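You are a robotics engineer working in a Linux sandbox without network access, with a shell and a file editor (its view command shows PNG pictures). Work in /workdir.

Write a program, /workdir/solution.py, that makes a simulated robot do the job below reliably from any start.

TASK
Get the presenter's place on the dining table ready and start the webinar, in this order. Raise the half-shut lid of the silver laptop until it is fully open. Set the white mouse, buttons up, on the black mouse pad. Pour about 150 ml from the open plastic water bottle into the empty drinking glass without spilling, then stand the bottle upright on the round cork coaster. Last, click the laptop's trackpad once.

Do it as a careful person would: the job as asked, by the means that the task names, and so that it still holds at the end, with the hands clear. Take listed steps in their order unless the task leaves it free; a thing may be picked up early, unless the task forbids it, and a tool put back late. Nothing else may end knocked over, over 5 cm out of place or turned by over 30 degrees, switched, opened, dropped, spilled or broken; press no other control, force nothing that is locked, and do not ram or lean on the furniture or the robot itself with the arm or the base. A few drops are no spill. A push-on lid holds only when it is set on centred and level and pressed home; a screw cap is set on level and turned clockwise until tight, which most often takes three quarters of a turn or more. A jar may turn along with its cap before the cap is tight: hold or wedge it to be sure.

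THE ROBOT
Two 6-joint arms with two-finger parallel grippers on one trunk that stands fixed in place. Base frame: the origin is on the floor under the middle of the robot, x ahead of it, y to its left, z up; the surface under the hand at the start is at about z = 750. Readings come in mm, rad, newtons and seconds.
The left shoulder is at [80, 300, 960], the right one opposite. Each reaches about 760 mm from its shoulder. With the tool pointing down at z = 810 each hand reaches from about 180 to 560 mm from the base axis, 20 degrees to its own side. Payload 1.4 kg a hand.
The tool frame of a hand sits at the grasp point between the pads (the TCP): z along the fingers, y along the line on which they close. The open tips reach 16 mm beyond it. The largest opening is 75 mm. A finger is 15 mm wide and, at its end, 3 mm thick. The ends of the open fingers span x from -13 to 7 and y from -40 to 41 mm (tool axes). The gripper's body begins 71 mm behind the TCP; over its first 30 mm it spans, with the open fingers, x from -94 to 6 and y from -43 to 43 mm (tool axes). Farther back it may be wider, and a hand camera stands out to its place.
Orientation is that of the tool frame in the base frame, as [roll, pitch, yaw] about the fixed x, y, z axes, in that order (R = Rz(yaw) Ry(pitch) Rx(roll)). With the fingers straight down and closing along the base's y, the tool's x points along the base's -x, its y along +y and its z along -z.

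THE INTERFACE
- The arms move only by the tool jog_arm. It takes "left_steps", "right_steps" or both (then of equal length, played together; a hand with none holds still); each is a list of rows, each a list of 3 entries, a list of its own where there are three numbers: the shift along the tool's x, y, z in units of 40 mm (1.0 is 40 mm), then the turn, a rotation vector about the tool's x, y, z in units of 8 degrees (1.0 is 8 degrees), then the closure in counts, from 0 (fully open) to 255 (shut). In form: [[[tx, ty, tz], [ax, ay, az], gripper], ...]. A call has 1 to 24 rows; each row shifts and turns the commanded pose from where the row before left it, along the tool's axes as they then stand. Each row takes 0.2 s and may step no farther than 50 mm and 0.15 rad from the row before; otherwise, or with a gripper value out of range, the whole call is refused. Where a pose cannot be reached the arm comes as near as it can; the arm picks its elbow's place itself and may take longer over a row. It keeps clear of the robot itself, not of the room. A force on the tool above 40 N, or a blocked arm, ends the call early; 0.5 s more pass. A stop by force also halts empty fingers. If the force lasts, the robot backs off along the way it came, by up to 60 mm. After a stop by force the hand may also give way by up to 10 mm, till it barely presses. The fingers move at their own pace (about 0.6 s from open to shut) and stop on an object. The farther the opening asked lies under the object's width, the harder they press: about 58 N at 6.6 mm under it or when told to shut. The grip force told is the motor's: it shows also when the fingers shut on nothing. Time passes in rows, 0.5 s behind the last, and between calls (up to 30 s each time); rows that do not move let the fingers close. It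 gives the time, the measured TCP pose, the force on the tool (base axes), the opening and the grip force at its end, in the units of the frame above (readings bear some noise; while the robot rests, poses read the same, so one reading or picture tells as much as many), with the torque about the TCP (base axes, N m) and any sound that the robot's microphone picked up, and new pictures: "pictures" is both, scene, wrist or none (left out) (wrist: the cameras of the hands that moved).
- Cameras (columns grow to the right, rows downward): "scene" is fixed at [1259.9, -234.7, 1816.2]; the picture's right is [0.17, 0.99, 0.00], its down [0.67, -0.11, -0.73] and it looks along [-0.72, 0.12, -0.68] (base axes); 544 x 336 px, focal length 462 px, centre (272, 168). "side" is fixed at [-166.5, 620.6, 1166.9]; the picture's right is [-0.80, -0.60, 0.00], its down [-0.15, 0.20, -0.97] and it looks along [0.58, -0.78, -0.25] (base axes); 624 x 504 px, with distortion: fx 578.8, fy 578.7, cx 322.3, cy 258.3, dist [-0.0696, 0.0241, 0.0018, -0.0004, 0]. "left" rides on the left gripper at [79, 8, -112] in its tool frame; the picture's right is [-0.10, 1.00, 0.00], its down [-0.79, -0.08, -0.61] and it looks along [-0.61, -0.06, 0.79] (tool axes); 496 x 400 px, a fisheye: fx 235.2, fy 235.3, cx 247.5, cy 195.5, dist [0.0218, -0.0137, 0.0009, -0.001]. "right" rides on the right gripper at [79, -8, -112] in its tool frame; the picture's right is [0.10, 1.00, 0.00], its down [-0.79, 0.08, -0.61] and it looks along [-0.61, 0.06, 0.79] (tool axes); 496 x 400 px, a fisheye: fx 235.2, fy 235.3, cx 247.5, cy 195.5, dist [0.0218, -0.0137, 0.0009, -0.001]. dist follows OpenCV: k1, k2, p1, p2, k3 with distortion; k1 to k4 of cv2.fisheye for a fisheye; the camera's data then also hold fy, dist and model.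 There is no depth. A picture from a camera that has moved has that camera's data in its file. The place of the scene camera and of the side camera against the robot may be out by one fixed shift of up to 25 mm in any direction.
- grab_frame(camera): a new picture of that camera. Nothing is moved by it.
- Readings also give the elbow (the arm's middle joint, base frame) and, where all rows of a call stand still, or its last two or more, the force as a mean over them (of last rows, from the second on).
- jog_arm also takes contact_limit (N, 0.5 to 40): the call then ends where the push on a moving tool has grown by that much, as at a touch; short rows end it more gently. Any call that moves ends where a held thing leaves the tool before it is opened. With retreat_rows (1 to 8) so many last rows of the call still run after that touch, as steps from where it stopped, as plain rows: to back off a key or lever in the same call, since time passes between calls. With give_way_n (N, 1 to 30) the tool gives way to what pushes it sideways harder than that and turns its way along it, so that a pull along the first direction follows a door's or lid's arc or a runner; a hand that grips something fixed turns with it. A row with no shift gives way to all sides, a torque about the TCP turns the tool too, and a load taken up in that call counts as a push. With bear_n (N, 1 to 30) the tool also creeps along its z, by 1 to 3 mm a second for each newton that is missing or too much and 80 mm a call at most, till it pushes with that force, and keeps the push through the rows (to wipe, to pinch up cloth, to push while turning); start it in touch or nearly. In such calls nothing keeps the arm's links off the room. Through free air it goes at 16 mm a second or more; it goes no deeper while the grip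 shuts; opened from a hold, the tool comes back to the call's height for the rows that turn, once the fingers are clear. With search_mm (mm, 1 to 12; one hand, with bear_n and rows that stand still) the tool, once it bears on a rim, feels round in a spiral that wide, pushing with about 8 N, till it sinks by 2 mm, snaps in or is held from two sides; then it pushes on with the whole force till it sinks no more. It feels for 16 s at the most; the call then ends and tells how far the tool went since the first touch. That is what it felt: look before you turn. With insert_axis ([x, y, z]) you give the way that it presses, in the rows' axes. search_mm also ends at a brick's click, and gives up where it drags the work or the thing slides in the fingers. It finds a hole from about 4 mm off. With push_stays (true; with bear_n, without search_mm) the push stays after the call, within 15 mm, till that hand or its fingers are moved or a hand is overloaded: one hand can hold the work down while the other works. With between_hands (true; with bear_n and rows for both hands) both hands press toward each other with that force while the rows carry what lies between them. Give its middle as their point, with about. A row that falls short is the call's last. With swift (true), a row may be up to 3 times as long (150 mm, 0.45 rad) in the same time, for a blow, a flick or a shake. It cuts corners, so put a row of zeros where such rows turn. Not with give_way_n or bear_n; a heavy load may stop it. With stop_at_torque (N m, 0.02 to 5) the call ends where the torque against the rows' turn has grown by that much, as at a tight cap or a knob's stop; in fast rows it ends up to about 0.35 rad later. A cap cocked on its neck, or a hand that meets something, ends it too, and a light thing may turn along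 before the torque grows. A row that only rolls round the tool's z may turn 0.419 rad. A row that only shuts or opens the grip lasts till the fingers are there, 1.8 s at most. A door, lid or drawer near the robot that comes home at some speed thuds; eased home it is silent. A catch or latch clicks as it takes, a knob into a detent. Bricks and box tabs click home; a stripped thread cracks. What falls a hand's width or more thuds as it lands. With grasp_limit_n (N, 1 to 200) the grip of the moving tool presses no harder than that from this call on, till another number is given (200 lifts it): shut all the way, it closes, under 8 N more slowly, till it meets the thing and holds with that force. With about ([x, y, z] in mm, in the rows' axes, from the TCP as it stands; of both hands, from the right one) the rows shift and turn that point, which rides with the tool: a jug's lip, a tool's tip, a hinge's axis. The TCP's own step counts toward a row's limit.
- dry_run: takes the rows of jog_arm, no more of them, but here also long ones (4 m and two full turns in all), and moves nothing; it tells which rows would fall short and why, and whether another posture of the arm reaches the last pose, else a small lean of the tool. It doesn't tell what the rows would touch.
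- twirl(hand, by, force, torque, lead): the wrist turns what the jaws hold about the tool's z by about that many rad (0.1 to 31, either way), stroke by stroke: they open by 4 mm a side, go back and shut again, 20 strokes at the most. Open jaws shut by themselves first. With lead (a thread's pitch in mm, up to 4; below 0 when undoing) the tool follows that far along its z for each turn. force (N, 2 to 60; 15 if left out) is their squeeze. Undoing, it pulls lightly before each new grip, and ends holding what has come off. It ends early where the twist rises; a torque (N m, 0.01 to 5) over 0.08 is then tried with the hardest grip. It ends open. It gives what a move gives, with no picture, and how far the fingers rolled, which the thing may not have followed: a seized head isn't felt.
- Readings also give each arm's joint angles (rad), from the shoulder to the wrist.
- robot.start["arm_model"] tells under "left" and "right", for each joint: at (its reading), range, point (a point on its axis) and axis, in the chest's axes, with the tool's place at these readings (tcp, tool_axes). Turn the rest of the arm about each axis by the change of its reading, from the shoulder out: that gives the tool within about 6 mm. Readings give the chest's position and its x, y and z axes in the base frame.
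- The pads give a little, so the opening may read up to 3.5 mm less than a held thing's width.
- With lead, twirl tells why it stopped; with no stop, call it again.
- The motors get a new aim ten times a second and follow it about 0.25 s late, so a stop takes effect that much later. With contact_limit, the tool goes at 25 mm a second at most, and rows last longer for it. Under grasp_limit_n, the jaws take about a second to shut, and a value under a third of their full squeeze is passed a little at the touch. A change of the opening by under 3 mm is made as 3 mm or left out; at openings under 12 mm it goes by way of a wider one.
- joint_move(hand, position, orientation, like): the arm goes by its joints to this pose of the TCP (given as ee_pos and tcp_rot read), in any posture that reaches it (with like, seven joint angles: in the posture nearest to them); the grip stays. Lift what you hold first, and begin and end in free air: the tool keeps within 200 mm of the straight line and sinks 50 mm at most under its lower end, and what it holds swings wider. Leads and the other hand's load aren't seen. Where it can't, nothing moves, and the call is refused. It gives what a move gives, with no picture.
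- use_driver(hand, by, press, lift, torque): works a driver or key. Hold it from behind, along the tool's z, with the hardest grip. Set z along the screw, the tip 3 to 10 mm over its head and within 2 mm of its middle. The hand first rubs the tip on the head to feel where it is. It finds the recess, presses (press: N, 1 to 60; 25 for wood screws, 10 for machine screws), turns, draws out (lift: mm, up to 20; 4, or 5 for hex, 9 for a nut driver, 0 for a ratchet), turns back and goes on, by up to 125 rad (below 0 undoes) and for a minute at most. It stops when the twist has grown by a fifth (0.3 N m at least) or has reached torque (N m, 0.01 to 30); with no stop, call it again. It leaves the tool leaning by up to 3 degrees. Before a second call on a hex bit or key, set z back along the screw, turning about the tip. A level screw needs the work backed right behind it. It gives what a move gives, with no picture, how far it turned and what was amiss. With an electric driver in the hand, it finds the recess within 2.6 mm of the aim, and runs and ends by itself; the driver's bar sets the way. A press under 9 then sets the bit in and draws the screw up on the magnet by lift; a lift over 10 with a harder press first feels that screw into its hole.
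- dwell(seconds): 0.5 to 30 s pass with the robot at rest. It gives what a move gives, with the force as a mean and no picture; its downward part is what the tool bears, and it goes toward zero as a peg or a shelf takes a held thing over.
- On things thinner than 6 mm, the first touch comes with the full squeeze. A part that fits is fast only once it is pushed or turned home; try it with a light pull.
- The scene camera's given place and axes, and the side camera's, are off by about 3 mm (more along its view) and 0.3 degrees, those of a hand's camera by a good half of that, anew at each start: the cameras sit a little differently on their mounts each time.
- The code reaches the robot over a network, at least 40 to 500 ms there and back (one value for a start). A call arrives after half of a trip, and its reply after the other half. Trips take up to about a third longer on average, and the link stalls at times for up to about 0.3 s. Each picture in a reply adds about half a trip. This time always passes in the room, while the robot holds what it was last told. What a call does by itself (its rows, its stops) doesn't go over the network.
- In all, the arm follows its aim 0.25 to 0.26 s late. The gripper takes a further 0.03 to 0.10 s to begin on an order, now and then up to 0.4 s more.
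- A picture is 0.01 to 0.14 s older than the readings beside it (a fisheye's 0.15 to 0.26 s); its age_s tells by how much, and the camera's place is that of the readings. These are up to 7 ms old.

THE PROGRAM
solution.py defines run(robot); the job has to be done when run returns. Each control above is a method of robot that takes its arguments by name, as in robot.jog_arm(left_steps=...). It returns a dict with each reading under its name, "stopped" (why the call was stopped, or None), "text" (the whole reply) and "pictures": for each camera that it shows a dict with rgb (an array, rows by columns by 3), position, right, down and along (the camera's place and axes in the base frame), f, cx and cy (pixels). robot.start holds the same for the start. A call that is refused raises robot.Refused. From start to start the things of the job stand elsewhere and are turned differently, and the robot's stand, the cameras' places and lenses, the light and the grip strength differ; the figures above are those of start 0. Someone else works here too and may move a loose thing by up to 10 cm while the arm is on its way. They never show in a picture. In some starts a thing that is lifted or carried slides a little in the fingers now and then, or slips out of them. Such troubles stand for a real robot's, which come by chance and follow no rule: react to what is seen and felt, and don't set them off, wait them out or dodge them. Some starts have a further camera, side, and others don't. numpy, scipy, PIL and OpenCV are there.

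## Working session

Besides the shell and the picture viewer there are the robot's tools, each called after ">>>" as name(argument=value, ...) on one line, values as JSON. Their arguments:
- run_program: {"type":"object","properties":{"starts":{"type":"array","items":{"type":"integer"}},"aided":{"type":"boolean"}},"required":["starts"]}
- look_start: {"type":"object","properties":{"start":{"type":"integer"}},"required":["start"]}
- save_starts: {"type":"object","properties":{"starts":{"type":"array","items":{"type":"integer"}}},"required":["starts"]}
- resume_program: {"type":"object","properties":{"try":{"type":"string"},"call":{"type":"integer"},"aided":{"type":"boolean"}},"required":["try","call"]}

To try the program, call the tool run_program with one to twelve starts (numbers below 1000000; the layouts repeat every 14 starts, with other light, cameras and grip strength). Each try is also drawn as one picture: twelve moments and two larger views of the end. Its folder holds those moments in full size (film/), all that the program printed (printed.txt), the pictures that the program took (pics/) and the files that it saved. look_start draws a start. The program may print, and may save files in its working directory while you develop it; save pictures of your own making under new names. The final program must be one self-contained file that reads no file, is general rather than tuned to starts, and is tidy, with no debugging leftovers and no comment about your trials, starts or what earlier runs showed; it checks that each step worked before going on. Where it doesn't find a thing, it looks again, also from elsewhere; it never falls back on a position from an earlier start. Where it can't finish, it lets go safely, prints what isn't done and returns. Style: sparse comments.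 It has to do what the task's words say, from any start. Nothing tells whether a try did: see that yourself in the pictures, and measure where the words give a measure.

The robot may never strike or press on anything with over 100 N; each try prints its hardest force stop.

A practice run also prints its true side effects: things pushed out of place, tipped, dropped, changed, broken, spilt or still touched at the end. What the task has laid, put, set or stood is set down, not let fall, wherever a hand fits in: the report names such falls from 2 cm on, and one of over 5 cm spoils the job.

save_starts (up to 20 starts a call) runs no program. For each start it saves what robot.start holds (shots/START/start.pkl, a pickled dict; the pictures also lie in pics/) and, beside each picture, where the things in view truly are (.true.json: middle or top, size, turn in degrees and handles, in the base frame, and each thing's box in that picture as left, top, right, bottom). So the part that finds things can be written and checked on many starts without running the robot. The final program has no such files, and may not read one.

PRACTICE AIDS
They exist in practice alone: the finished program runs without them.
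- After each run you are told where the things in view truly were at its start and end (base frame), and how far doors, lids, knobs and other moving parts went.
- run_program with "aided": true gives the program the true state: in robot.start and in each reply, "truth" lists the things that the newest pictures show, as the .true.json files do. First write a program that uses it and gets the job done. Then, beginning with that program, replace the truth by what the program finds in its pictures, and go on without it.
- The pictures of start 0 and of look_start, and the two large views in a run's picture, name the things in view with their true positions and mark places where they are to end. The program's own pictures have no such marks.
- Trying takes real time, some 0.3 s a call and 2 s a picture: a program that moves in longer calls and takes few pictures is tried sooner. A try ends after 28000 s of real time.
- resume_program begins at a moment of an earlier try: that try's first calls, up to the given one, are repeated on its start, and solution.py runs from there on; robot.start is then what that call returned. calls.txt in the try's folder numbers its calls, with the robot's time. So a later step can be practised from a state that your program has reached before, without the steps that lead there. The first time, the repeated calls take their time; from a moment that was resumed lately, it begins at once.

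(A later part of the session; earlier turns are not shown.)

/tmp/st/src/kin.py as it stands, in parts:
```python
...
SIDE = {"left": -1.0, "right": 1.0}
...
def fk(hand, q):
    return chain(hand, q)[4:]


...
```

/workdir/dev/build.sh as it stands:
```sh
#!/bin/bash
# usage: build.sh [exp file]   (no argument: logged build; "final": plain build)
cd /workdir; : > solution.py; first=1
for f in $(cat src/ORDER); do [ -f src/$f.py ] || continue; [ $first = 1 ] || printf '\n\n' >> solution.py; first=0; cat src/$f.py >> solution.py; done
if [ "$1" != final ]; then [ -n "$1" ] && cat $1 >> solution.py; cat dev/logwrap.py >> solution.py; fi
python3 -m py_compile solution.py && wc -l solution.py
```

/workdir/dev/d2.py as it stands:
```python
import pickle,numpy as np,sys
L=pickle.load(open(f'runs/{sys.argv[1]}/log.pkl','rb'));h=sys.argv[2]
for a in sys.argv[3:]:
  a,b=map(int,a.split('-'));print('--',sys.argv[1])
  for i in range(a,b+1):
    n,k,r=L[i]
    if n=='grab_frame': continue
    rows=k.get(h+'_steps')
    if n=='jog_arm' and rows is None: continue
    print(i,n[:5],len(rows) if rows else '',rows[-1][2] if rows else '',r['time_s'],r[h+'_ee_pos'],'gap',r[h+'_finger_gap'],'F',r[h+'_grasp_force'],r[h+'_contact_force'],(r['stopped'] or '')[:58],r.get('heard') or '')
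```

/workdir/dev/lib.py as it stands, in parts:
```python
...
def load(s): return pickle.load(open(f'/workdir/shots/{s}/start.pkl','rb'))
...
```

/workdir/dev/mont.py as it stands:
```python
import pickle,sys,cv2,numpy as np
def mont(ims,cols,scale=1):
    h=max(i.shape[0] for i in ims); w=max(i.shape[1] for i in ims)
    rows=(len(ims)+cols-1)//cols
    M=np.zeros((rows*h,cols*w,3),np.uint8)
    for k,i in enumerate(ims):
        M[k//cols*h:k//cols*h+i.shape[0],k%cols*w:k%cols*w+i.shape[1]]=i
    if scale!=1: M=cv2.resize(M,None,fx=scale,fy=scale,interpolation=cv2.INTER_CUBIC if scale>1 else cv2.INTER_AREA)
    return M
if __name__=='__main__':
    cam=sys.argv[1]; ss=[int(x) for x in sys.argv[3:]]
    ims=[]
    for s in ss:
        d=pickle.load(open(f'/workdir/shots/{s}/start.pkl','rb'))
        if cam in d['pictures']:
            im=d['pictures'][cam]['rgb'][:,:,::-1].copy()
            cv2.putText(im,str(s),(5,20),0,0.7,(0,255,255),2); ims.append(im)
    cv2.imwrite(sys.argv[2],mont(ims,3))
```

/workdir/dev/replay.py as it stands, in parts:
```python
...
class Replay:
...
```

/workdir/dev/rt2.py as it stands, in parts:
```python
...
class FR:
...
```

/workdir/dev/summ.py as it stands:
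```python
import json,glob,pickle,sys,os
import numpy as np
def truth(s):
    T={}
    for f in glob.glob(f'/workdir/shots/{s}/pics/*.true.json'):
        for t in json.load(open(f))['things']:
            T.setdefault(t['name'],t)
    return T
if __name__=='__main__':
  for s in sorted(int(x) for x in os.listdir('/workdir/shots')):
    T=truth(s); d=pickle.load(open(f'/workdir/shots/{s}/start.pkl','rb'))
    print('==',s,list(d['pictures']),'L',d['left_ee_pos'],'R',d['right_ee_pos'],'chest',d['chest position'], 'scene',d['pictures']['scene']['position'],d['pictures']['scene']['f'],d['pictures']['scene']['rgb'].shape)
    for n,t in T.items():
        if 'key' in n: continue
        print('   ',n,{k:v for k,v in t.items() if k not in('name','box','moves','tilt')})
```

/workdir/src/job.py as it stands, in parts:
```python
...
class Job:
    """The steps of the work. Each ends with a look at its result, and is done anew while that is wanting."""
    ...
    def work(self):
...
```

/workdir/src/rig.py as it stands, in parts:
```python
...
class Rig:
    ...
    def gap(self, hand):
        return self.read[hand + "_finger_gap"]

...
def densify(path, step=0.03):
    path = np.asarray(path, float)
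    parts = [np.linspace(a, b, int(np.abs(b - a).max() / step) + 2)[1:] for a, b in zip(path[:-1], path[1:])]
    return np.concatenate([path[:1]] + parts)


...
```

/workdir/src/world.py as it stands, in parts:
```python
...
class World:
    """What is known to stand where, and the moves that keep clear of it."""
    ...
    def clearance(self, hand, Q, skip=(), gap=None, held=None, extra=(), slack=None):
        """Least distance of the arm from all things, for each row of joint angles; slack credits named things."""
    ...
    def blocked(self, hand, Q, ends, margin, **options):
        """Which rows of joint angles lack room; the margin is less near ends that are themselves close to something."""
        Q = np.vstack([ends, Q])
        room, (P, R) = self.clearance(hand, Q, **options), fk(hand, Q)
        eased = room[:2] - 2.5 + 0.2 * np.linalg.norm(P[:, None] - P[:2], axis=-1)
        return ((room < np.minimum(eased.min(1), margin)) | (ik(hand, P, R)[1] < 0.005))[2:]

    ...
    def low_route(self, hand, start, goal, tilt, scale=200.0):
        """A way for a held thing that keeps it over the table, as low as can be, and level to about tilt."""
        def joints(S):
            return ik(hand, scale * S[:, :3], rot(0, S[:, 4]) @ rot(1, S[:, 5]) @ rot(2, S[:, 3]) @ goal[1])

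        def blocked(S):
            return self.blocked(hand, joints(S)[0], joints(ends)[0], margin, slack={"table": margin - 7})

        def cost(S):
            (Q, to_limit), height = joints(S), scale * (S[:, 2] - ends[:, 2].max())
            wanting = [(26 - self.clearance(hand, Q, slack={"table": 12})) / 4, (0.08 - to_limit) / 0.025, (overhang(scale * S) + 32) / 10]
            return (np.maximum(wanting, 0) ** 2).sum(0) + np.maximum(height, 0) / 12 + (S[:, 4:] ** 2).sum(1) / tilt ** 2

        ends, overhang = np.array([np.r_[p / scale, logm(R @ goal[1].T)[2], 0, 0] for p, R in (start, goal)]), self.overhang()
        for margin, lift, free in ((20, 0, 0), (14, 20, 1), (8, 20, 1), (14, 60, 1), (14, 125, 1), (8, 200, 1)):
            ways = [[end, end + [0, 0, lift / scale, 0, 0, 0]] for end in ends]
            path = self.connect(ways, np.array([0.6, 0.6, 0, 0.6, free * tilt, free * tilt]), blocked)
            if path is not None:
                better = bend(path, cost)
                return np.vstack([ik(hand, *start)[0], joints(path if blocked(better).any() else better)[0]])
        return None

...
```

View /workdir/runs/042_start4/film.png

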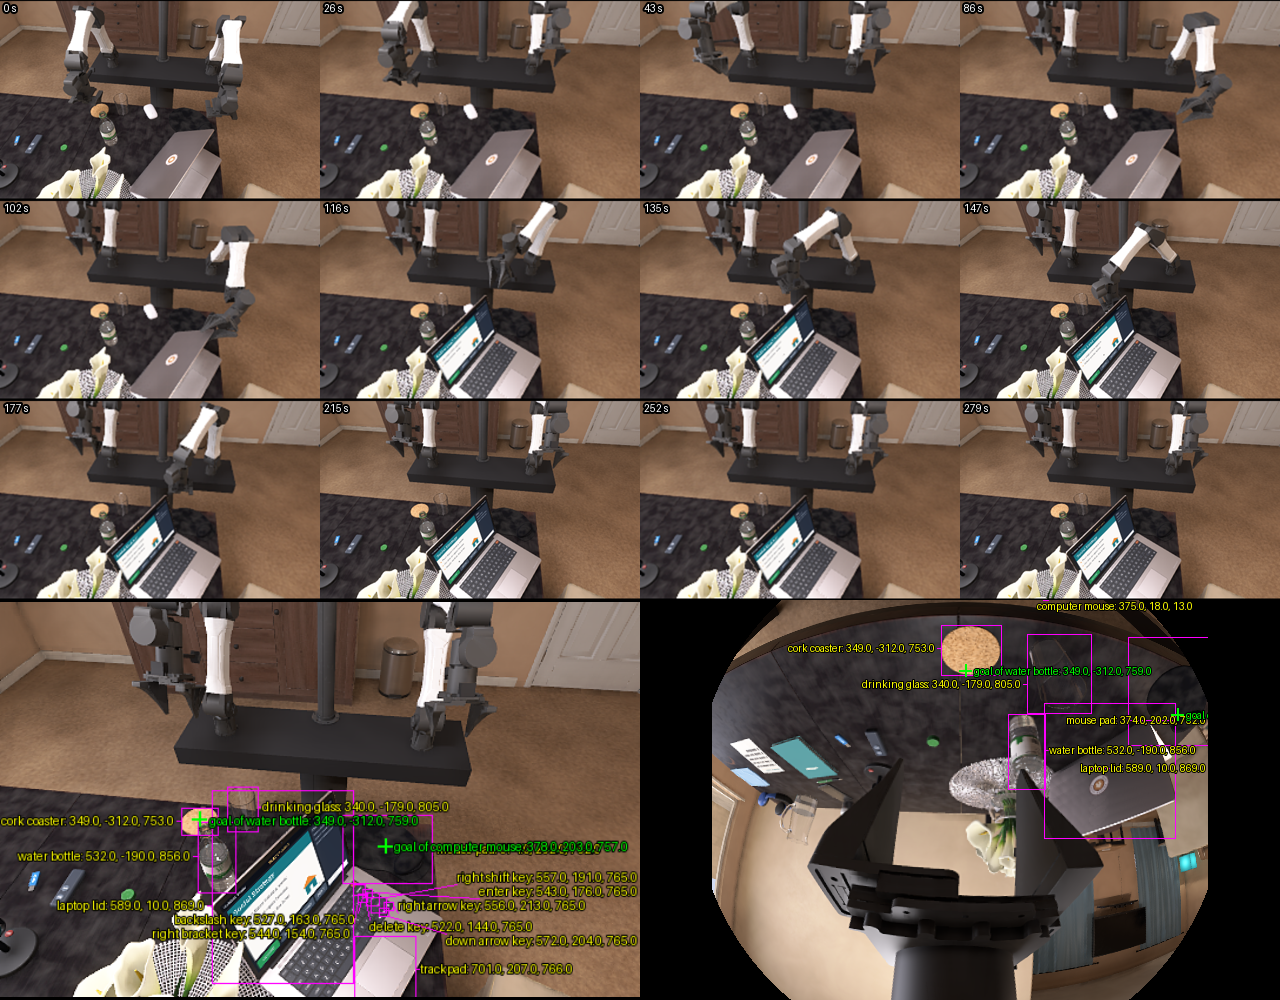

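```bash
cd /workdir; export OMP_NUM_THREADS=1 OPENBLAS_NUM_THREADS=1; python3 dev/d2.py 042_start4 left 88-106; sed -n 10,24p runs/042_start4/trace.txt | cut -c1-200; python3 dev/rt2.py 0 1 2 3 4 5 6 7 8 9 10 11 12 13 2>&1 | grep mouse
```

```text
-- 042_start4
89 jog_a 2 16 150.7 [327.0, -21.5, 818.0] gap 69.9 F 0.0 [0.6, -1.0, 2.1]  
90 jog_a 2 16 151.9 [326.8, -21.5, 818.0] gap 69.9 F 0.1 [-2.7, 2.3, -0.7]  
91 jog_a 2 16 153.1 [326.9, -21.7, 818.2] gap 69.9 F 0.0 [-3.8, 2.6, 2.4]  
92 jog_a 2 16 154.4 [327.8, -23.4, 819.0] gap 69.9 F 0.1 [3.7, -2.8, 0.2]  
93 jog_a 8 16 156.8 [328.3, -24.7, 772.6] gap 69.9 F 0.1 [-0.3, 1.2, 2.5]  
94 jog_a 2 16 158.0 [326.7, -22.4, 769.3] gap 69.9 F 0.1 [-0.3, -0.5, 1.0]  
95 jog_a 3 255 160.6 [326.2, -21.3, 767.3] gap 56.6 F 16.3 [-2.3, 1.2, 1.7]  
96 jog_a 10 255 163.5 [324.7, -20.0, 786.7] gap 56.6 F 16.2 [2.2, -1.3, -2.6]  
97 jog_a 8 255 167.3 [284.8, 50.4, 782.0] gap 56.6 F 16.3 [1.8, -3.8, -2.3]  
102 jog_a 8 255 173.1 [250.9, 127.5, 785.2] gap 37.6 F 0.0 [2.9, -3.9, -2.4]  thud, click
103 jog_a 3 16 174.9 [250.4, 128.6, 785.7] gap 70.7 F 0.0 [-0.6, -0.8, -1.0]  
104 jog_a 8 16 177.4 [250.9, 128.1, 870.4] gap 70.7 F 0.0 [0.4, -0.9, -2.7]  
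105 jog_a 3 0 178.8 [251.0, 127.9, 870.8] gap 74.5 F 0.0 [-0.1, -0.1, -1.5]  
106 jog_a 10 0 181.6 [263.2, 318.0, 1047.8] gap 74.5 F 0.0 [1.5, -1.4, 0.2]  
71 check ('mouse', 'pad') lap -4,-1 105.7/107.3; bot -4,-0; gla -2,-1; mou -2,-2; coa -2,1; pad -1,-1 [1s]
71 choose rank_mouse_holds['left', [0.0, 0.0, 0.0, 0.0]] [1s]
77 check () lap -4,-1 105.7/107.3; bot -4,-0; gla -2,-1; mou -2,-2; coa -2,1; pad -1,-1 [1s]
82 check ('mouse',) lap -4,-1 105.7/107.3; bot -4,-0; gla -2,-1; mou -2,-1; coa -2,1; pad -1,-1 [1s]
88 check ('mouse',) lap -4,-1 105.7/107.3; bot -4,-0; gla -2,-1; mou -2,-2; coa -2,1; pad -1,-1 [1s]
94 reach ('left', 'mouse') err [-0.3 -0.  -0.2] [4s]
96 take ('left', 'mouse') gap 56.6 weigh 0.23 z 784 [768.0, 797.0] [0s]
101 check () lap -4,-1 105.7/107.3; bot -4,-0; gla -2,-1; coa -2,1; pad -1,-1 [1s]
101 INJECT mouse 1
102 HEARD thud, click
102 carry !! Again the mouse has slipped 
102 move_mouse !! Again the mouse has slipped 
147 seek !! Trouble the mouse was not found 
0 mouse 1:e45,^0,c23,t12,r15,L210 1:e45,^0,c23,t13,r14,L212 1:e44,^0,c23,t14,r14,L213 cpu 2 | way wrist rest23 lid25
1 mouse 1:e109,^0,c26,t9,r15,L191 1:e109,^0,c26,t9,r15,L191 1:e109,^0,c26,t9,r15,L191 cpu 1 | way lid26 wrist rest28
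2 mouse 4:e59,^34,c19,t22,r16,L260 4:e55,^35,c20,t23,r17,L260 2:e60,^8,c19,t27,r15,L235 cpu 5 | way lid19 plate21
3 mouse 1:e41,^0,c23,t12,r15,L260 1:e41,^0,c23,t13,r14,L255 2:e42,^0,c23,t14,r14,L237 cpu 2 | way wrist rest23 lid24
4 mouse 1:e38,^1,c22,t18,r13,L237 1:e39,^1,c21,t18,r13,L238 1:e39,^1,c22,t17,r13,L235 cpu 2 | way lid22 wrist rest23
5 mouse 1:e54,^0,c25,t7,r17,L270 1:e54,^0,c26,t5,r18,L271 1:e54,^0,c25,t6,r17,L270 cpu 2 | way plate25 lid26
6 mouse 1:e40,^16,c24,t8,r20,L269 1:e40,^17,c23,t9,r20,L265 1:e40,^17,c23,t9,r21,L268 cpu 2 | way lid23 plate25
7 mouse 1:e88,^0,c27,t1,r20,L207 1:e88,^0,c27,t1,r20,L207 1:e88,^0,c27,t1,r20,L207 cpu 1 | way lid27 wrist rest28
8 mouse 1:e41,^0,c23,t9,r15,L259 1:e39,^0,c23,t14,r14,L245 1:e41,^0,c23,t10,r15,L256 cpu 2 | way wrist rest23 lid25
9 mouse 1:e70,^0,c24,t0,r21,L186 1:e70,^0,c24,t0,r21,L186 1:e70,^0,c24,t0,r21,L186 cpu 1 | way glass24 lid27
10 mouse 1:e48,^0,c25,t12,r15,L259 1:e44,^12,c22,t12,r19,L269 1:e48,^0,c25,t12,r15,L258 cpu 2 | way lid25 glass34
11 mouse 2:e49,^4,c21,t20,r15,L242 1:e49,^0,c23,t15,r14,L246 1:e49,^0,c23,t15,r14,L247 cpu 2 | way wrist rest23 lid24
12 mouse 1:e41,^1,c24,t15,r14,L261 1:e41,^0,c25,t15,r14,L262 1:e41,^0,c25,t15,r14,L261 cpu 2 | way lid25 wrist rest28
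13 mouse 1:e38,^3,c16,t15,r13,L259 1:e39,^2,c16,t15,r13,L258 1:e41,^0,c16,t10,r15,L258 cpu 2 | way glass16 wrist rest22
```

```bash
cd /workdir; cat dev/replay.py; cat dev/lib.py | head -60; cat dev/logwrap.py | head -80
```

```text
# replays a run offline through the current solution.py; usage: exec then replay(run)
exec(open('/workdir/dev/lib.py').read())
class Replay:
    class Refused(Exception): pass
    def __init__(s,run):
        s.old=pickle.load(open(f'/workdir/runs/{run}/log.pkl','rb'));s.start=s.old[0][2];s.log=[s.old[0]];s.notes=[]
    def __getattr__(s,name):
        def call(**k):
            s.log.append(s.old[len(s.log)]);assert s.log[-1][0]==name,(len(s.log),name);return s.log[-1][2]
        return call
def aims(run):
    log=pickle.load(open(f'/workdir/runs/{run}/log.pkl','rb'));r=log[0][2];out=[]
    told=lambda r,h:(np.array(r[h+'_ee_pos']),Rotation.from_euler('xyz',r[h+'_tcp_rot']).as_matrix())
    A={h:told(r,h) for h in SIDE}
    for n,(name,k,r) in enumerate(log):
        if name=='joint_move': A[k['hand']]=(np.array(k['position']),Rotation.from_euler('xyz',k['orientation']).as_matrix())
        if name!='jog_arm':continue
        for h in SIDE:
            if h+'_steps' in k:
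                p,R=A[h]
                for t,w,_ in k[h+'_steps']: p=p+R@np.array(t)*40;R=R@expm(np.array(w)*np.radians(8))
                A[h]=(p,R) if not r['stopped'] else told(r,h)
                out.append((n,h,(p,R),told(r,h),r,k))
    return out
def tr(r): return {t['name']:t for t in (r.get('truth') or [])}
def homes(V): return {v.hand:v.q for v in V[:4] if v.hand}
def calibrated(run,nsurvey=15):
    V=load_views(run);cal=Calibration(homes(V));cal.survey(V[:nsurvey] if V[3].name=='side' else V[:nsurvey-1]);n=nsurvey if V[3].name=='side' else nsurvey-1
    for v in V[n:]: cal.register(v)
    return V,cal
RUNS=sorted([os.path.basename(p) for p in glob.glob('/workdir/runs/00[89]_start*')],key=lambda r:int(r.split('start')[1]))
def cached(run):
    f=f'/workdir/cache/{run}.pkl'
    if not os.path.exists(f):
        V,cal=calibrated(run)
        try: notes=dict((c,n) for n,c in pickle.load(open(f'/workdir/runs/{run}/notes.pkl','rb')))
        except Exception: notes={}
        T={}
        for v in V:
            v.note=notes.get(v.call);T=dict(T,**{t['name']:t for t in v.truth or []});v.T=T;v.reading={k:x for k,x in v.reading.items() if k not in('pictures','truth')}
        pickle.dump(([dict(v.__dict__,grey=None) for v in V],cal.x,cal.grain,cal.known),open(f,'wb'))
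    D,x,grain,known=pickle.load(open(f,'rb'));V=[]
    for d in D:
        v=View.__new__(View);v.__dict__.update(d);v.edges={};v.grey=v.rgb.astype(np.float32).mean(-1);V.append(v)
    cal=Calibration(homes(V));cal.x[:]=x;cal.grain,cal.known=grain,known
    return V,cal
def upright(v,c,size=(150,170),px=0.5,gamma=0.7):
    c=np.array(c,float);d=unit(c-v.pos);r=unit(np.cross(d,UP));u=np.cross(r,d)
    a,b=np.meshgrid(np.arange(-size[0]/2,size[0]/2,px),np.arange(size[1]/2,-size[1]/2,-px))
    uv=v.project(c+a[...,None]*r+b[...,None]*u).astype(np.float32)
    return cv2.remap(bgr(v,1,gamma),uv,None,cv2.INTER_CUBIC)
def label(im,s): cv2.putText(im,str(s),(3,14),0,0.45,(0,255,255),1);return im

NAMES={'glass':'drinking glass','bottle':'water bottle','coaster':'cork coaster','pad':'mouse pad','mouse':'computer mouse','laptop':'laptop lid'}
def true_state(T,name):
    t=T[NAMES[name]]
    if name=='laptop': return laptop_from(t).state
    s=np.r_[t['centre'][:2],750.]
    return np.r_[s,np.radians(t['yaw']+(90 if name=='mouse' else 60))] if name in('mouse','pad') else s
def err(name,s,T):
    d=s-true_state(T,name)
    if name=='laptop': d[2]=(d[2]+np.pi)%(2*np.pi)-np.pi;d[2:]=np.degrees(d[2:]);return d.round(1).tolist()
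    if len(d)==4: m=np.pi if name=='mouse' else 2*np.pi;d[3]=np.degrees((d[3]+m/2)%m-m/2)
    return np.delete(d,2).round(1).tolist()
import sys,pickle,json,glob,os,time
for f in open('/workdir/src/ORDER').read().split():
    if os.path.exists(f'/workdir/src/{f}.py'): exec(compile(open(f'/workdir/src/{f}.py').read(),f'/workdir/src/{f}.py','exec'))
np.set_printoptions(precision=3,suppress=True,linewidth=200)
sys.path.insert(0,'/workdir/dev')
from summ import truth
from mont import mont
def load(s): return pickle.load(open(f'/workdir/shots/{s}/start.pkl','rb'))
def draw(im,v,P,col=(0,255,0),sc=1,closed=False,dots=False):
    uv=(v.project(P)+0.5)*sc-0.5
    if dots:
        for p in uv.reshape(-1,2): cv2.circle(im,tuple(int(x) for x in np.round(p)),1,col,-1)
    else: cv2.polylines(im,[np.round(uv*16).astype(np.int32)],closed,col,1,cv2.LINE_AA,4)
def circ(c,r,z,n=48):
    a=np.linspace(0,2*np.pi,n); return np.stack([c[0]+r*np.cos(a),c[1]+r*np.sin(a),np.full(n,z)],-1)
def draw_truth(im,v,T,sc=1):
    if 'cork coaster' in T: draw(im,v,circ(T['cork coaster']['centre'],50,756),sc=sc)
    if 'water bottle' in T:
        c=T['water bottle']['centre']
        for r,z in((32,755),(14,963)): draw(im,v,circ(c,r,z),sc=sc)
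    if 'drinking glass' in T:
        c=T['drinking glass']['centre']
        for r,z in((28,750),(35.5,860)): draw(im,v,circ(c,r,z),sc=sc)
    if 'computer mouse' in T:
        t=T['computer mouse'];R=rot(2,np.radians(t['yaw']));draw(im,v,np.array([[-29,-51,0],[29,-51,0],[29,51,0],[-29,51,0]])@R.T+t['centre'],sc=sc,closed=True)
    if 'laptop lid' in T:
        t=T['laptop lid'];a=unit(t['axis']);n=np.cross(UP,a);an=np.radians(t['now']);e=n*np.cos(an)+UP*np.sin(an);p=np.array(t['pivot'])
        def rect(e,p):
            c=[p-176*a,p+176*a,p+176*a+243*e,p-176*a+243*e,p-176*a]
            return np.concatenate([np.linspace(c[i],c[i+1],20) for i in range(4)])
        draw(im,v,rect(e,p),sc=sc);draw(im,v,rect(n,p+[0,0,3]),sc=sc)
def load_views(run):
    log=pickle.load(open(f'/workdir/runs/{run}/log.pkl','rb'));V=[];last=None
    for n,(name,k,r) in enumerate(log):
        if 'left_joint angles' in r: last=r
        for c,p in r.get('pictures',{}).items():
            if c in SIDE:
                v=View(p,c,from_reading(c,last[c+'_joint angles']),0.45 if last[c+'_grasp_force']>5 and c=='right' and last[c+'_finger_gap']>40 else 0.,last[c+'_finger_gap'])
            else: v=View(p)
            v.name=c;v.truth=r.get('truth');v.reading=last;v.call=n
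            V.append(v)
    return V
def bgr(v,sc=1,gamma=1):
    im=v.rgb[:,:,::-1].copy()
    if gamma!=1: im=(255*(im/255.)**gamma).astype(np.uint8)
    return cv2.resize(im,None,fx=sc,fy=sc,interpolation=cv2.INTER_CUBIC) if sc!=1 else im
class FakeRobot:
    def __init__(s,n): s.start=load(n)
def laptop_from(t):
    return Laptop(t['pivot'][0],t['pivot'][1],np.arctan2(t['axis'][1],t['axis'][0]),np.radians(t['now']))
def fake_world(s,after=True):
    g=Rig(FakeRobot(s));W=World(g);T=truth(s)
    W.laptop=laptop_from(T['laptop lid']);c=lambda n:np.r_[T[n]['centre'][:2],750.]
    W.bottle,W.glass,W.coaster,W.pad=c('water bottle'),c('drinking glass'),c('cork coaster'),c('mouse pad')
    W.mouse=np.r_[c('computer mouse'),np.radians(T['computer mouse']['yaw']+90)]
    L=W.laptop;c=L.hinge+311*L.along-84*L.front;W.clutter=[(c,120,1150)]
    if after: W.laptop=Laptop(*L.state[:3],LID_OPEN);W.mouse[:2]=W.pad[:2]
    for h in SIDE:
        q=np.array([-0.3*SIDE[h],-0.5,1.95,1.2,0,0]);p,R=fk(h,q);g.read=dict(g.read);g.read[h+'_joint angles']=to_reading(h,q);g.read[h+'_ee_pos']=p;g.read[h+'_tcp_rot']=Rotation.from_matrix(R).as_euler('xyz')
    return W


import pickle as _pickle, traceback as _tb, time as _time
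np.set_printoptions(precision=1,suppress=True,linewidth=200)
_NAMES={'glass':'drinking glass','bottle':'water bottle','coaster':'cork coaster','pad':'mouse pad','mouse':'computer mouse','laptop':'laptop lid'}
class _Log:
    def __init__(self, robot):
        self._r=robot; self.start=robot.start; self.Refused=robot.Refused; self.notes=[]; self.T={}; self.trace=[]
        self.log=[('start',None,self.start)]
    def __getattr__(self,name):
        f=getattr(self._r,name)
        def call(**k):
            r=f(**k); self.log.append((name,k,r))
            self.T.update({t['name']:t for t in r.get('truth') or []})
            if r.get('heard'): self.say('HEARD',r['heard'])
            if r.get('stopped'): self.say('STOP',r['stopped'][:100])
            return r
        return call
    def say(self,*a): self.trace.append(f'{len(self.log)-1} '+' '.join(str(x) for x in a))
    def errs(self,at):
        out=[]
        for n,s in at.items():
            t=self.T.get(_NAMES[n])
            if t is None: out.append(f'{n[:3]} {s[:2].round()}');continue
            d=s[:2]-np.array(t['pivot' if n=='laptop' else 'centre'][:2])
            out.append(f'{n[:3]} {d[0]:.0f},{d[1]:.0f}'+(f' {np.degrees(s[3]):.1f}/{t["now"]}' if n=='laptop' else ''))
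        return '; '.join(out)
_L=None
def _wrap(cls,name,show):
    f=getattr(cls,name)
    def g(self,*a,**k):
        t0=_time.process_time()
        try: r=f(self,*a,**k)
        except Exception as e:
            _L.say(name,'!!',type(e).__name__,str(e)[:80],show(self,a,None) if name=='check' else '');raise
        _L.say(name,show(self,a,r),f'[{_time.process_time()-t0:.0f}s]');return r
    setattr(cls,name,g)
_fmt=lambda x:str([np.round(y,2).tolist() if not isinstance(y,str) else y for y in x if not (isinstance(y,np.ndarray) and y.ndim>1)])
_wrap(Watch,'check',lambda s,a,r:f'{a} '+_L.errs(s.at))
_wrap(Watch,'survey',lambda s,a,r:f'{s.lost} '+_L.errs(s.at))
_wrap(Watch,'seek',lambda s,a,r:f'{a} '+_L.errs(s.at))
_wrap(Job,'choose',lambda s,a,r:a[0].__name__+_fmt(r))
_wrap(Job,'plan_bottle',lambda s,a,r:_fmt(r))
_wrap(Job,'reach',lambda s,a,r:f'{a[:2]} err {s.rig.pose(a[0])[0]-a[2]()[0][-1]}')
_wrap(Job,'take',lambda s,a,r:f'{a[:2]} gap {s.width} weigh {s.rig.weigh(a[0]):.2f} z {s.rig.pose(a[0])[0][2]:.0f} {_L.T.get(_NAMES[a[1]],{}).get("foot_top_z")}')
_wrap(Job,'carry',lambda s,a,r:f'err {s.rig.pose(s.hand)[0]-a[0]}')
_wrap(Job,'set_down',lambda s,a,r:f'{a[0]}')
def _grip(s,a,r):
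    p,R=s.rig.pose(s.hand);foot,axis=bottle_grip(*s.grip);t=_L.T.get('water bottle')
    return f'{np.degrees(s.grip[0]):.1f} {np.array(s.grip[1:])} tilt {np.degrees(np.arccos((R@axis)[2])):.1f} load {s.rig.load[s.hand]:.2f}'+(f' true {t["tilt"]} err {p+R@(foot+106.5*axis)-t["centre"]}' if t else '')
_wrap(Job,'sight_grip',_grip)
_wrap(Job,'plan_pour',lambda s,a,r:f'{np.degrees(r[:2])} cost {r[2][0][0]:.1f} eye {(lambda p,R:p+R@CAMERA_AT)(*fk(other_hand(s.hand),r[2][0][1]))-s.at["glass"]}')
def _gauge(s,a,r):
    v=a[0];_L.notes.append(('gauge',len(_L.log)-1,v.pos,v.R,s.glass,s.before.pos,s.before.R))
    return f'{r} wet {s.wet} t {_L.log[-2][2].get("time_s")} tilt {_L.T.get("water bottle",{}).get("tilt")}'
_wrap(Gauge,'update',_gauge)
for _n in ('open_lid','move_mouse','pour','stand_bottle','click','put_aside','right_bottle'): _wrap(Job,_n,lambda s,a,r:f'END t={s.rig.read["time_s"]}')
def _try(f):
    def g(self):
        try: f(self)
        except (Trouble,Again): raise
        except Exception: print(_tb.format_exc()[-1200:]);raise
    return g
Job.work,Job.finish=_try(Job.work),_try(Job.finish)
_run=run
def run(robot):
    global _L
    L=_L=_Log(robot)
    try: _run(L)
    except Exception: print(_tb.format_exc()[-900:])
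    finally:
        _pickle.dump(L.log,open('log.pkl','wb')); _pickle.dump(L.notes,open('notes.pkl','wb')); open('trace.txt','w').write('\n'.join(L.trace)+'\n')
```

```bash
cd /workdir; export OMP_NUM_THREADS=1 OPENBLAS_NUM_THREADS=1; cat > dev/rp3.py <<'EOF'
exec(open('/workdir/dev/replay.py').read())
class Done(BaseException): pass
run_=sys.argv[1];lr=World.low_route;out=[]
def grab(w,hand,start,goal,tilt):
    prob=(int(run_.split('start')[1])%14,hand,start,goal,tilt,(dict(w.at),dict(w.at_first),dict(w.held),w.depth,{h:w.rig.joints(h) for h in SIDE},{h:w.rig.gap(h) for h in SIDE}))
    c=World.connect;n=[0]
    def cc(*x): n[0]+=1;return c(w,*x)
    w.connect=cc
    path=lr(w,hand,start,goal,tilt);P,R=fk(hand,densify(path));print('stage',n[0]);print(P[::max(len(P)//14,1)].round());print(w.at)
    pickle.dump([prob],open(f'cache/route_{run_}.pkl','wb'));raise Done
World.low_route=grab
try: Job(Replay(run_)).work()
except Done: pass
EOF
time python3 dev/rp3.py 042_start4
```

```text
stage 1
[[321. -25. 784.]
 [317. -18. 784.]
 [306.   2. 784.]
 [295.  21. 784.]
 [284.  41. 785.]
 [273.  61. 785.]
 [264.  80. 785.]
 [256. 100. 785.]
 [248. 119. 785.]
 [251. 139. 785.]
 [257. 159. 785.]
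 [283. 172. 786.]
 [320. 177. 788.]
 [339. 179. 788.]
 [357. 182. 789.]]
{'laptop': array([604.411,  42.982,   5.764,   1.845]), 'bottle': array([ 528.266, -190.126,  750.   ]), 'glass': array([ 337.803, -179.72 ,  750.   ]), 'coaster': array([ 347.48 , -311.487,  750.   ]), 'pad': array([372.989, 200.661, 750.   ,   1.136])}
real	0m38.551s
user	0m38.415s
sys	0m0.538s
```

```bash
cd /workdir; export OMP_NUM_THREADS=1 OPENBLAS_NUM_THREADS=1; cat > dev/rt3.py <<'EOF'
exec(open('/workdir/dev/rt2.py').read().split("if __name__")[0])
def probs(files):
    for f in files:
        for n,hand,start,goal,tilt,(at,af,held,depth,q,g) in pickle.load(open(f,'rb')):
            w=World(FR(q,g));w.at,w.at_first,w.held,w.depth=at,af,held,depth
            yield n,w,hand,start,goal,tilt
if __name__=='__main__':
  kind=sys.argv[1];seeds=int(sys.argv[2]);files=[a for a in sys.argv[3:] if 'pkl' in a];only=[a for a in sys.argv[3:] if 'pkl' not in a]
  for n,w,hand,start,goal,tilt in probs(files):
    if ('mouse' if tilt>0.1 else 'bottle')!=kind or (only and str(n) not in only): continue
    out=[];t0=time.time();edge=truth(n)['mouse pad']['centre'][0]-104
    for seed in range(seeds):
        w.rng=np.random.default_rng(seed);n0=[0];c=World.connect
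        def cc(*x): n0[0]+=1;return c(w,*x)
        w.connect=cc;path=densify(w.low_route(hand,start,goal,tilt));P,R=fk(hand,path);tl=np.degrees(np.arccos((R@goal[1].T)[len(R)//8:,2,2].clip(-1,1))).max()
        out.append(f'{n0[0]}:e{P[:,0].min()-edge:.0f},^{P[:,2].max()-max(P[0,2],P[-1,2]):.0f},c{w.clearance(hand,path,slack={"table":30}).min():.0f},t{tl:.0f}')
    print(n,' '.join(out),'cpu %.0f'%((time.time()-t0)/seeds),flush=True)
EOF
python3 dev/rt3.py mouse 12 cache/route_042_start4.pkl & python3 dev/rt3.py mouse 12 cache/routes.pkl 4 0 2; wait
```

```text
4 1:e-22,^0,c21,t0 1:e36,^3,c21,t18 1:e37,^2,c21,t17 1:e38,^3,c21,t18 1:e37,^2,c22,t17 1:e-20,^0,c23,t0 1:e37,^2,c22,t17 1:e36,^3,c22,t18 1:e36,^3,c20,t18 1:e-25,^0,c20,t0 1:e36,^3,c21,t18 1:e36,^3,c21,t18 cpu 1
0 1:e45,^0,c23,t12 1:e45,^0,c23,t13 1:e44,^0,c23,t14 1:e45,^0,c23,t12 2:e46,^0,c23,t14 1:e45,^0,c23,t12 1:e44,^0,c23,t14 1:e44,^0,c23,t14 2:e42,^9,c23,t16 2:e46,^0,c23,t13 1:e45,^0,c23,t13 1:e43,^0,c23,t14 cpu 2
2 4:e59,^34,c19,t22 4:e55,^35,c20,t23 2:e60,^8,c19,t27 3:e46,^17,c21,t28 2:e45,^20,c20,t28 3:e52,^14,c19,t28 5:e46,^79,c19,t15 2:e60,^8,c19,t28 4:e58,^31,c18,t24 4:e56,^31,c18,t23 3:e49,^17,c21,t28 3:e46,^19,c20,t28 cpu 5
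4 1:e38,^1,c22,t18 1:e39,^1,c21,t18 1:e39,^1,c22,t17 1:e39,^1,c22,t17 1:e-17,^0,c21,t0 1:e39,^1,c21,t18 1:e42,^0,c23,t15 1:e39,^2,c21,t18 1:e38,^2,c21,t19 1:e-22,^0,c20,t0 1:e38,^2,c20,t18 1:e39,^1,c22,t17 cpu 1
```

```bash
cd /workdir; export OMP_NUM_THREADS=1 OPENBLAS_NUM_THREADS=1; python3 - <<'EOF'
s=open('src/world.py').read()
s=s.replace('''        def blocked(S):
            return self.blocked(hand, joints(S)[0], joints(ends)[0], margin, slack={"table": margin - 7})
''','''        def blocked(S, margin):
            return self.blocked(hand, joints(S)[0], joints(ends)[0], margin, slack={"table": margin - 7})
''')
s=s.replace('''free * tilt, free * tilt]), blocked)''','''free * tilt, free * tilt]), lambda S: blocked(S, margin))''')
s=s.replace('''joints(path if blocked(better).any() else better)[0]])''','''joints(path if blocked(better, min(margin, 12)).any() else better)[0]])''')
open('src/world.py','w').write(s)
EOF
python3 dev/rt3.py mouse 12 cache/route_042_start4.pkl & python3 dev/rt3.py mouse 12 cache/routes.pkl 4 ; wait
python3 dev/rt3.py mouse 10 cache/routes.pkl 0 1 2 3 5 6 | cut -c1-260 & python3 dev/rt3.py mouse 10 cache/routes.pkl 7 8 9 10 11 12 13 | cut -c1-260; wait
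```

```text
4 1:e38,^1,c22,t18 1:e39,^1,c21,t18 1:e39,^1,c22,t17 1:e39,^1,c22,t17 1:e38,^2,c20,t19 1:e39,^1,c21,t18 1:e42,^0,c23,t15 1:e39,^2,c21,t18 1:e38,^2,c21,t19 1:e37,^1,c20,t19 1:e38,^2,c20,t18 1:e39,^1,c22,t17 cpu 2
4 1:e35,^2,c19,t18 1:e36,^3,c21,t18 1:e37,^2,c21,t17 1:e38,^3,c21,t18 1:e37,^2,c22,t17 1:e36,^4,c20,t19 1:e37,^2,c22,t17 1:e36,^3,c22,t18 1:e36,^3,c20,t18 1:e35,^2,c19,t19 1:e36,^3,c21,t18 1:e36,^3,c21,t18 cpu 2
7 1:e88,^0,c27,t1 1:e88,^0,c27,t1 1:e88,^0,c27,t1 1:e88,^0,c27,t1 1:e88,^0,c27,t1 1:e88,^0,c27,t1 1:e88,^0,c27,t1 1:e88,^0,c27,t1 1:e88,^0,c27,t1 1:e88,^0,c27,t1 cpu 1
8 1:e41,^0,c23,t9 1:e39,^0,c23,t14 1:e41,^0,c23,t10 1:e41,^0,c23,t11 1:e40,^0,c23,t12 1:e40,^0,c23,t13 1:e41,^0,c23,t12 1:e41,^0,c23,t11 1:e41,^0,c23,t11 1:e42,^0,c23,t8 cpu 2
9 1:e70,^0,c24,t0 1:e70,^0,c24,t0 1:e70,^0,c24,t0 1:e70,^0,c24,t0 1:e70,^0,c24,t0 1:e70,^0,c24,t0 1:e70,^0,c24,t0 1:e70,^0,c24,t0 1:e70,^0,c24,t0 1:e70,^0,c24,t0 cpu 1
10 1:e48,^0,c25,t12 1:e44,^12,c22,t12 1:e48,^0,c25,t12 1:e48,^0,c25,t11 1:e48,^0,c25,t12 1:e48,^0,c25,t10 1:e48,^0,c25,t12 1:e48,^0,c26,t11 1:e48,^0,c25,t11 1:e48,^0,c25,t11 cpu 2
11 2:e49,^4,c21,t20 1:e49,^0,c23,t15 1:e49,^0,c23,t15 1:e49,^0,c23,t15 2:e52,^0,c23,t20 1:e49,^0,c23,t14 1:e48,^0,c23,t15 1:e49,^0,c23,t15 2:e45,^13,c22,t17 2:e38,^18,c21,t21 cpu 2
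12 1:e41,^1,c24,t15 1:e41,^0,c25,t15 1:e41,^0,c25,t15 1:e41,^1,c25,t15 1:e42,^0,c24,t14 1:e40,^0,c23,t15 1:e43,^0,c23,t12 1:e42,^0,c24,t14 1:e41,^0,c24,t15 1:e41,^0,c23,t15 cpu 2
13 1:e38,^3,c16,t15 1:e39,^2,c16,t15 1:e41,^0,c16,t10 1:e37,^5,c16,t18 1:e39,^1,c16,t13 1:e38,^6,c16,t19 1:e39,^1,c16,t13 1:e40,^1,c16,t13 1:e37,^7,c16,t20 1:e41,^0,c16,t11 cpu 2
0 1:e45,^0,c23,t12 1:e45,^0,c23,t13 1:e44,^0,c23,t14 1:e45,^0,c23,t12 2:e46,^0,c23,t14 1:e45,^0,c23,t12 1:e44,^0,c23,t14 1:e44,^0,c23,t14 2:e42,^9,c23,t16 2:e46,^0,c23,t13 cpu 2
1 1:e109,^0,c26,t9 1:e109,^0,c26,t9 1:e109,^0,c26,t9 1:e109,^0,c25,t9 1:e109,^0,c25,t9 1:e109,^0,c25,t9 1:e109,^0,c25,t9 1:e109,^0,c26,t9 1:e109,^0,c26,t9 1:e109,^0,c25,t9 cpu 1
2 4:e59,^34,c19,t22 4:e55,^35,c20,t23 2:e60,^8,c19,t27 3:e46,^17,c21,t28 2:e45,^20,c20,t28 3:e52,^14,c19,t28 5:e46,^79,c19,t15 2:e60,^8,c19,t28 4:e58,^31,c18,t24 4:e56,^31,c18,t23 cpu 6
3 1:e41,^0,c23,t12 1:e41,^0,c23,t13 2:e42,^0,c23,t14 1:e41,^0,c23,t11 1:e41,^0,c23,t12 1:e40,^0,c23,t13 1:e42,^0,c23,t11 1:e41,^0,c23,t11 1:e41,^0,c23,t12 1:e42,^0,c23,t8 cpu 2
5 1:e54,^0,c25,t7 1:e54,^0,c26,t5 1:e54,^0,c25,t6 1:e54,^0,c25,t7 1:e52,^0,c26,t7 1:e50,^0,c26,t8 1:e53,^0,c26,t5 1:e53,^0,c25,t7 1:e51,^0,c26,t8 1:e54,^0,c25,t6 cpu 2
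6 1:e40,^16,c24,t8 1:e40,^17,c23,t9 1:e40,^17,c23,t9 1:e41,^7,c24,t8 1:e40,^16,c24,t8 1:e42,^4,c24,t8 1:e41,^13,c23,t8 1:e41,^17,c24,t8 1:e42,^8,c23,t8 1:e41,^14,c24,t8 cpu 2
```

```bash
cd /workdir; export OMP_NUM_THREADS=1 OPENBLAS_NUM_THREADS=1; python3 dev/rt3.py bottle 6 cache/routes.pkl 0 1 2 3 4 5 6 | cut -c1-200 > /tmp/b1 & python3 dev/rt3.py bottle 6 cache/routes.pkl 7 8 9 10 11 12 13 | cut -c1-200 > /tmp/b2; wait; cat /tmp/b1 /tmp/b2; python3 dev/verify.py '042_*'; dev/build.sh
```

```text
0 1:e69,^0,c25,t0 1:e69,^0,c25,t0 1:e69,^0,c25,t0 1:e69,^0,c25,t0 1:e69,^0,c25,t0 1:e69,^0,c25,t0 cpu 2
0 1:e69,^4,c22,t0 1:e69,^4,c22,t0 1:e69,^4,c22,t0 1:e69,^4,c22,t0 1:e69,^4,c22,t0 1:e69,^4,c22,t0 cpu 2
1 1:e238,^0,c20,t0 1:e249,^0,c23,t0 1:e177,^0,c23,t0 1:e243,^0,c22,t0 1:e241,^0,c21,t0 1:e258,^0,c21,t0 cpu 3
1 1:e353,^4,c21,t0 1:e353,^4,c21,t0 1:e353,^4,c21,t0 1:e353,^4,c21,t0 1:e353,^4,c21,t0 1:e353,^4,c21,t0 cpu 2
2 1:e123,^0,c20,t0 1:e123,^0,c20,t0 1:e123,^0,c20,t0 1:e123,^0,c20,t0 1:e123,^0,c20,t0 1:e123,^0,c20,t0 cpu 2
2 1:e123,^4,c20,t0 1:e123,^4,c20,t0 1:e123,^4,c20,t0 1:e123,^4,c20,t0 1:e123,^4,c20,t0 1:e123,^4,c20,t0 cpu 2
3 1:e160,^4,c22,t0 1:e163,^4,c22,t1 1:e151,^4,c22,t0 1:e159,^4,c22,t0 1:e162,^4,c22,t1 1:e151,^4,c22,t0 cpu 2
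3 1:e203,^4,c22,t0 1:e203,^4,c22,t0 1:e203,^4,c22,t0 1:e203,^4,c22,t0 1:e203,^4,c22,t0 1:e203,^4,c22,t0 cpu 2
4 1:e102,^3,c20,t0 1:e102,^3,c20,t0 1:e102,^3,c20,t0 1:e102,^3,c20,t0 1:e102,^3,c20,t0 1:e102,^3,c20,t0 cpu 2
4 1:e88,^4,c20,t0 1:e88,^4,c20,t0 1:e88,^4,c20,t0 1:e88,^4,c20,t0 1:e88,^4,c20,t0 1:e88,^4,c20,t0 cpu 2
5 1:e115,^0,c20,t0 1:e115,^0,c20,t0 1:e115,^0,c20,t0 1:e115,^0,c20,t0 1:e115,^0,c20,t0 1:e115,^0,c20,t0 cpu 2
5 1:e115,^4,c20,t0 1:e115,^4,c20,t0 1:e115,^4,c20,t0 1:e115,^4,c20,t0 1:e115,^4,c20,t0 1:e115,^4,c20,t0 cpu 2
6 1:e214,^0,c20,t0 1:e214,^0,c20,t0 1:e214,^0,c20,t0 1:e214,^0,c20,t0 1:e214,^0,c20,t0 1:e214,^0,c20,t0 cpu 2
6 1:e96,^4,c20,t0 1:e96,^4,c20,t0 1:e96,^4,c20,t0 1:e96,^4,c20,t0 1:e96,^4,c20,t0 1:e96,^4,c20,t0 cpu 2
7 1:e204,^0,c20,t0 1:e204,^0,c20,t0 1:e204,^0,c20,t0 1:e204,^0,c20,t0 1:e204,^0,c20,t0 1:e204,^0,c20,t0 cpu 2
7 1:e117,^4,c20,t0 1:e117,^4,c20,t0 1:e117,^4,c20,t0 1:e117,^4,c20,t0 1:e117,^4,c20,t0 1:e117,^4,c20,t0 cpu 2
8 1:e193,^3,c22,t0 1:e193,^3,c22,t0 1:e193,^3,c22,t0 1:e193,^3,c22,t0 1:e193,^3,c22,t0 1:e193,^3,c22,t0 cpu 2
8 1:e173,^4,c22,t0 1:e173,^4,c22,t0 1:e173,^4,c22,t0 1:e173,^4,c22,t0 1:e173,^4,c22,t0 1:e173,^4,c22,t0 cpu 2
9 1:e114,^0,c20,t0 1:e114,^0,c20,t0 1:e114,^0,c20,t0 1:e114,^0,c20,t0 1:e114,^0,c20,t0 1:e114,^0,c20,t0 cpu 2
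9 1:e114,^4,c20,t0 1:e114,^4,c20,t0 1:e114,^4,c20,t0 1:e114,^4,c20,t0 1:e114,^4,c20,t0 1:e114,^4,c20,t0 cpu 2
10 1:e137,^0,c20,t0 1:e137,^0,c20,t0 1:e137,^0,c20,t0 1:e137,^0,c20,t0 1:e137,^0,c20,t0 1:e137,^0,c20,t0 cpu 2
10 1:e137,^4,c20,t0 1:e137,^4,c20,t0 1:e137,^4,c20,t0 1:e137,^4,c20,t0 1:e137,^4,c20,t0 1:e137,^4,c20,t0 cpu 2
11 1:e188,^2,c20,t0 1:e188,^2,c20,t0 1:e188,^2,c20,t0 1:e188,^2,c20,t0 1:e188,^2,c20,t0 1:e188,^2,c20,t0 cpu 2
11 1:e188,^4,c20,t0 1:e188,^4,c20,t0 1:e188,^4,c20,t0 1:e188,^4,c20,t0 1:e188,^4,c20,t0 1:e188,^4,c20,t0 cpu 2
12 1:e81,^1,c19,t0 1:e81,^1,c19,t0 1:e81,^1,c19,t0 1:e81,^1,c19,t0 1:e81,^1,c19,t0 1:e81,^1,c19,t0 cpu 2
12 1:e81,^4,c19,t0 1:e81,^4,c19,t0 1:e81,^4,c19,t0 1:e81,^4,c19,t0 1:e81,^4,c19,t0 1:e81,^4,c19,t0 cpu 2
13 1:e117,^0,c20,t0 1:e117,^0,c20,t0 1:e117,^0,c20,t0 1:e117,^0,c20,t0 1:e117,^0,c20,t0 1:e117,^0,c20,t0 cpu 2
13 1:e71,^4,c20,t0 1:e71,^4,c20,t0 1:e71,^4,c20,t0 1:e71,^4,c20,t0 1:e71,^4,c20,t0 1:e71,^4,c20,t0 cpu 2
1931 solution.py
```

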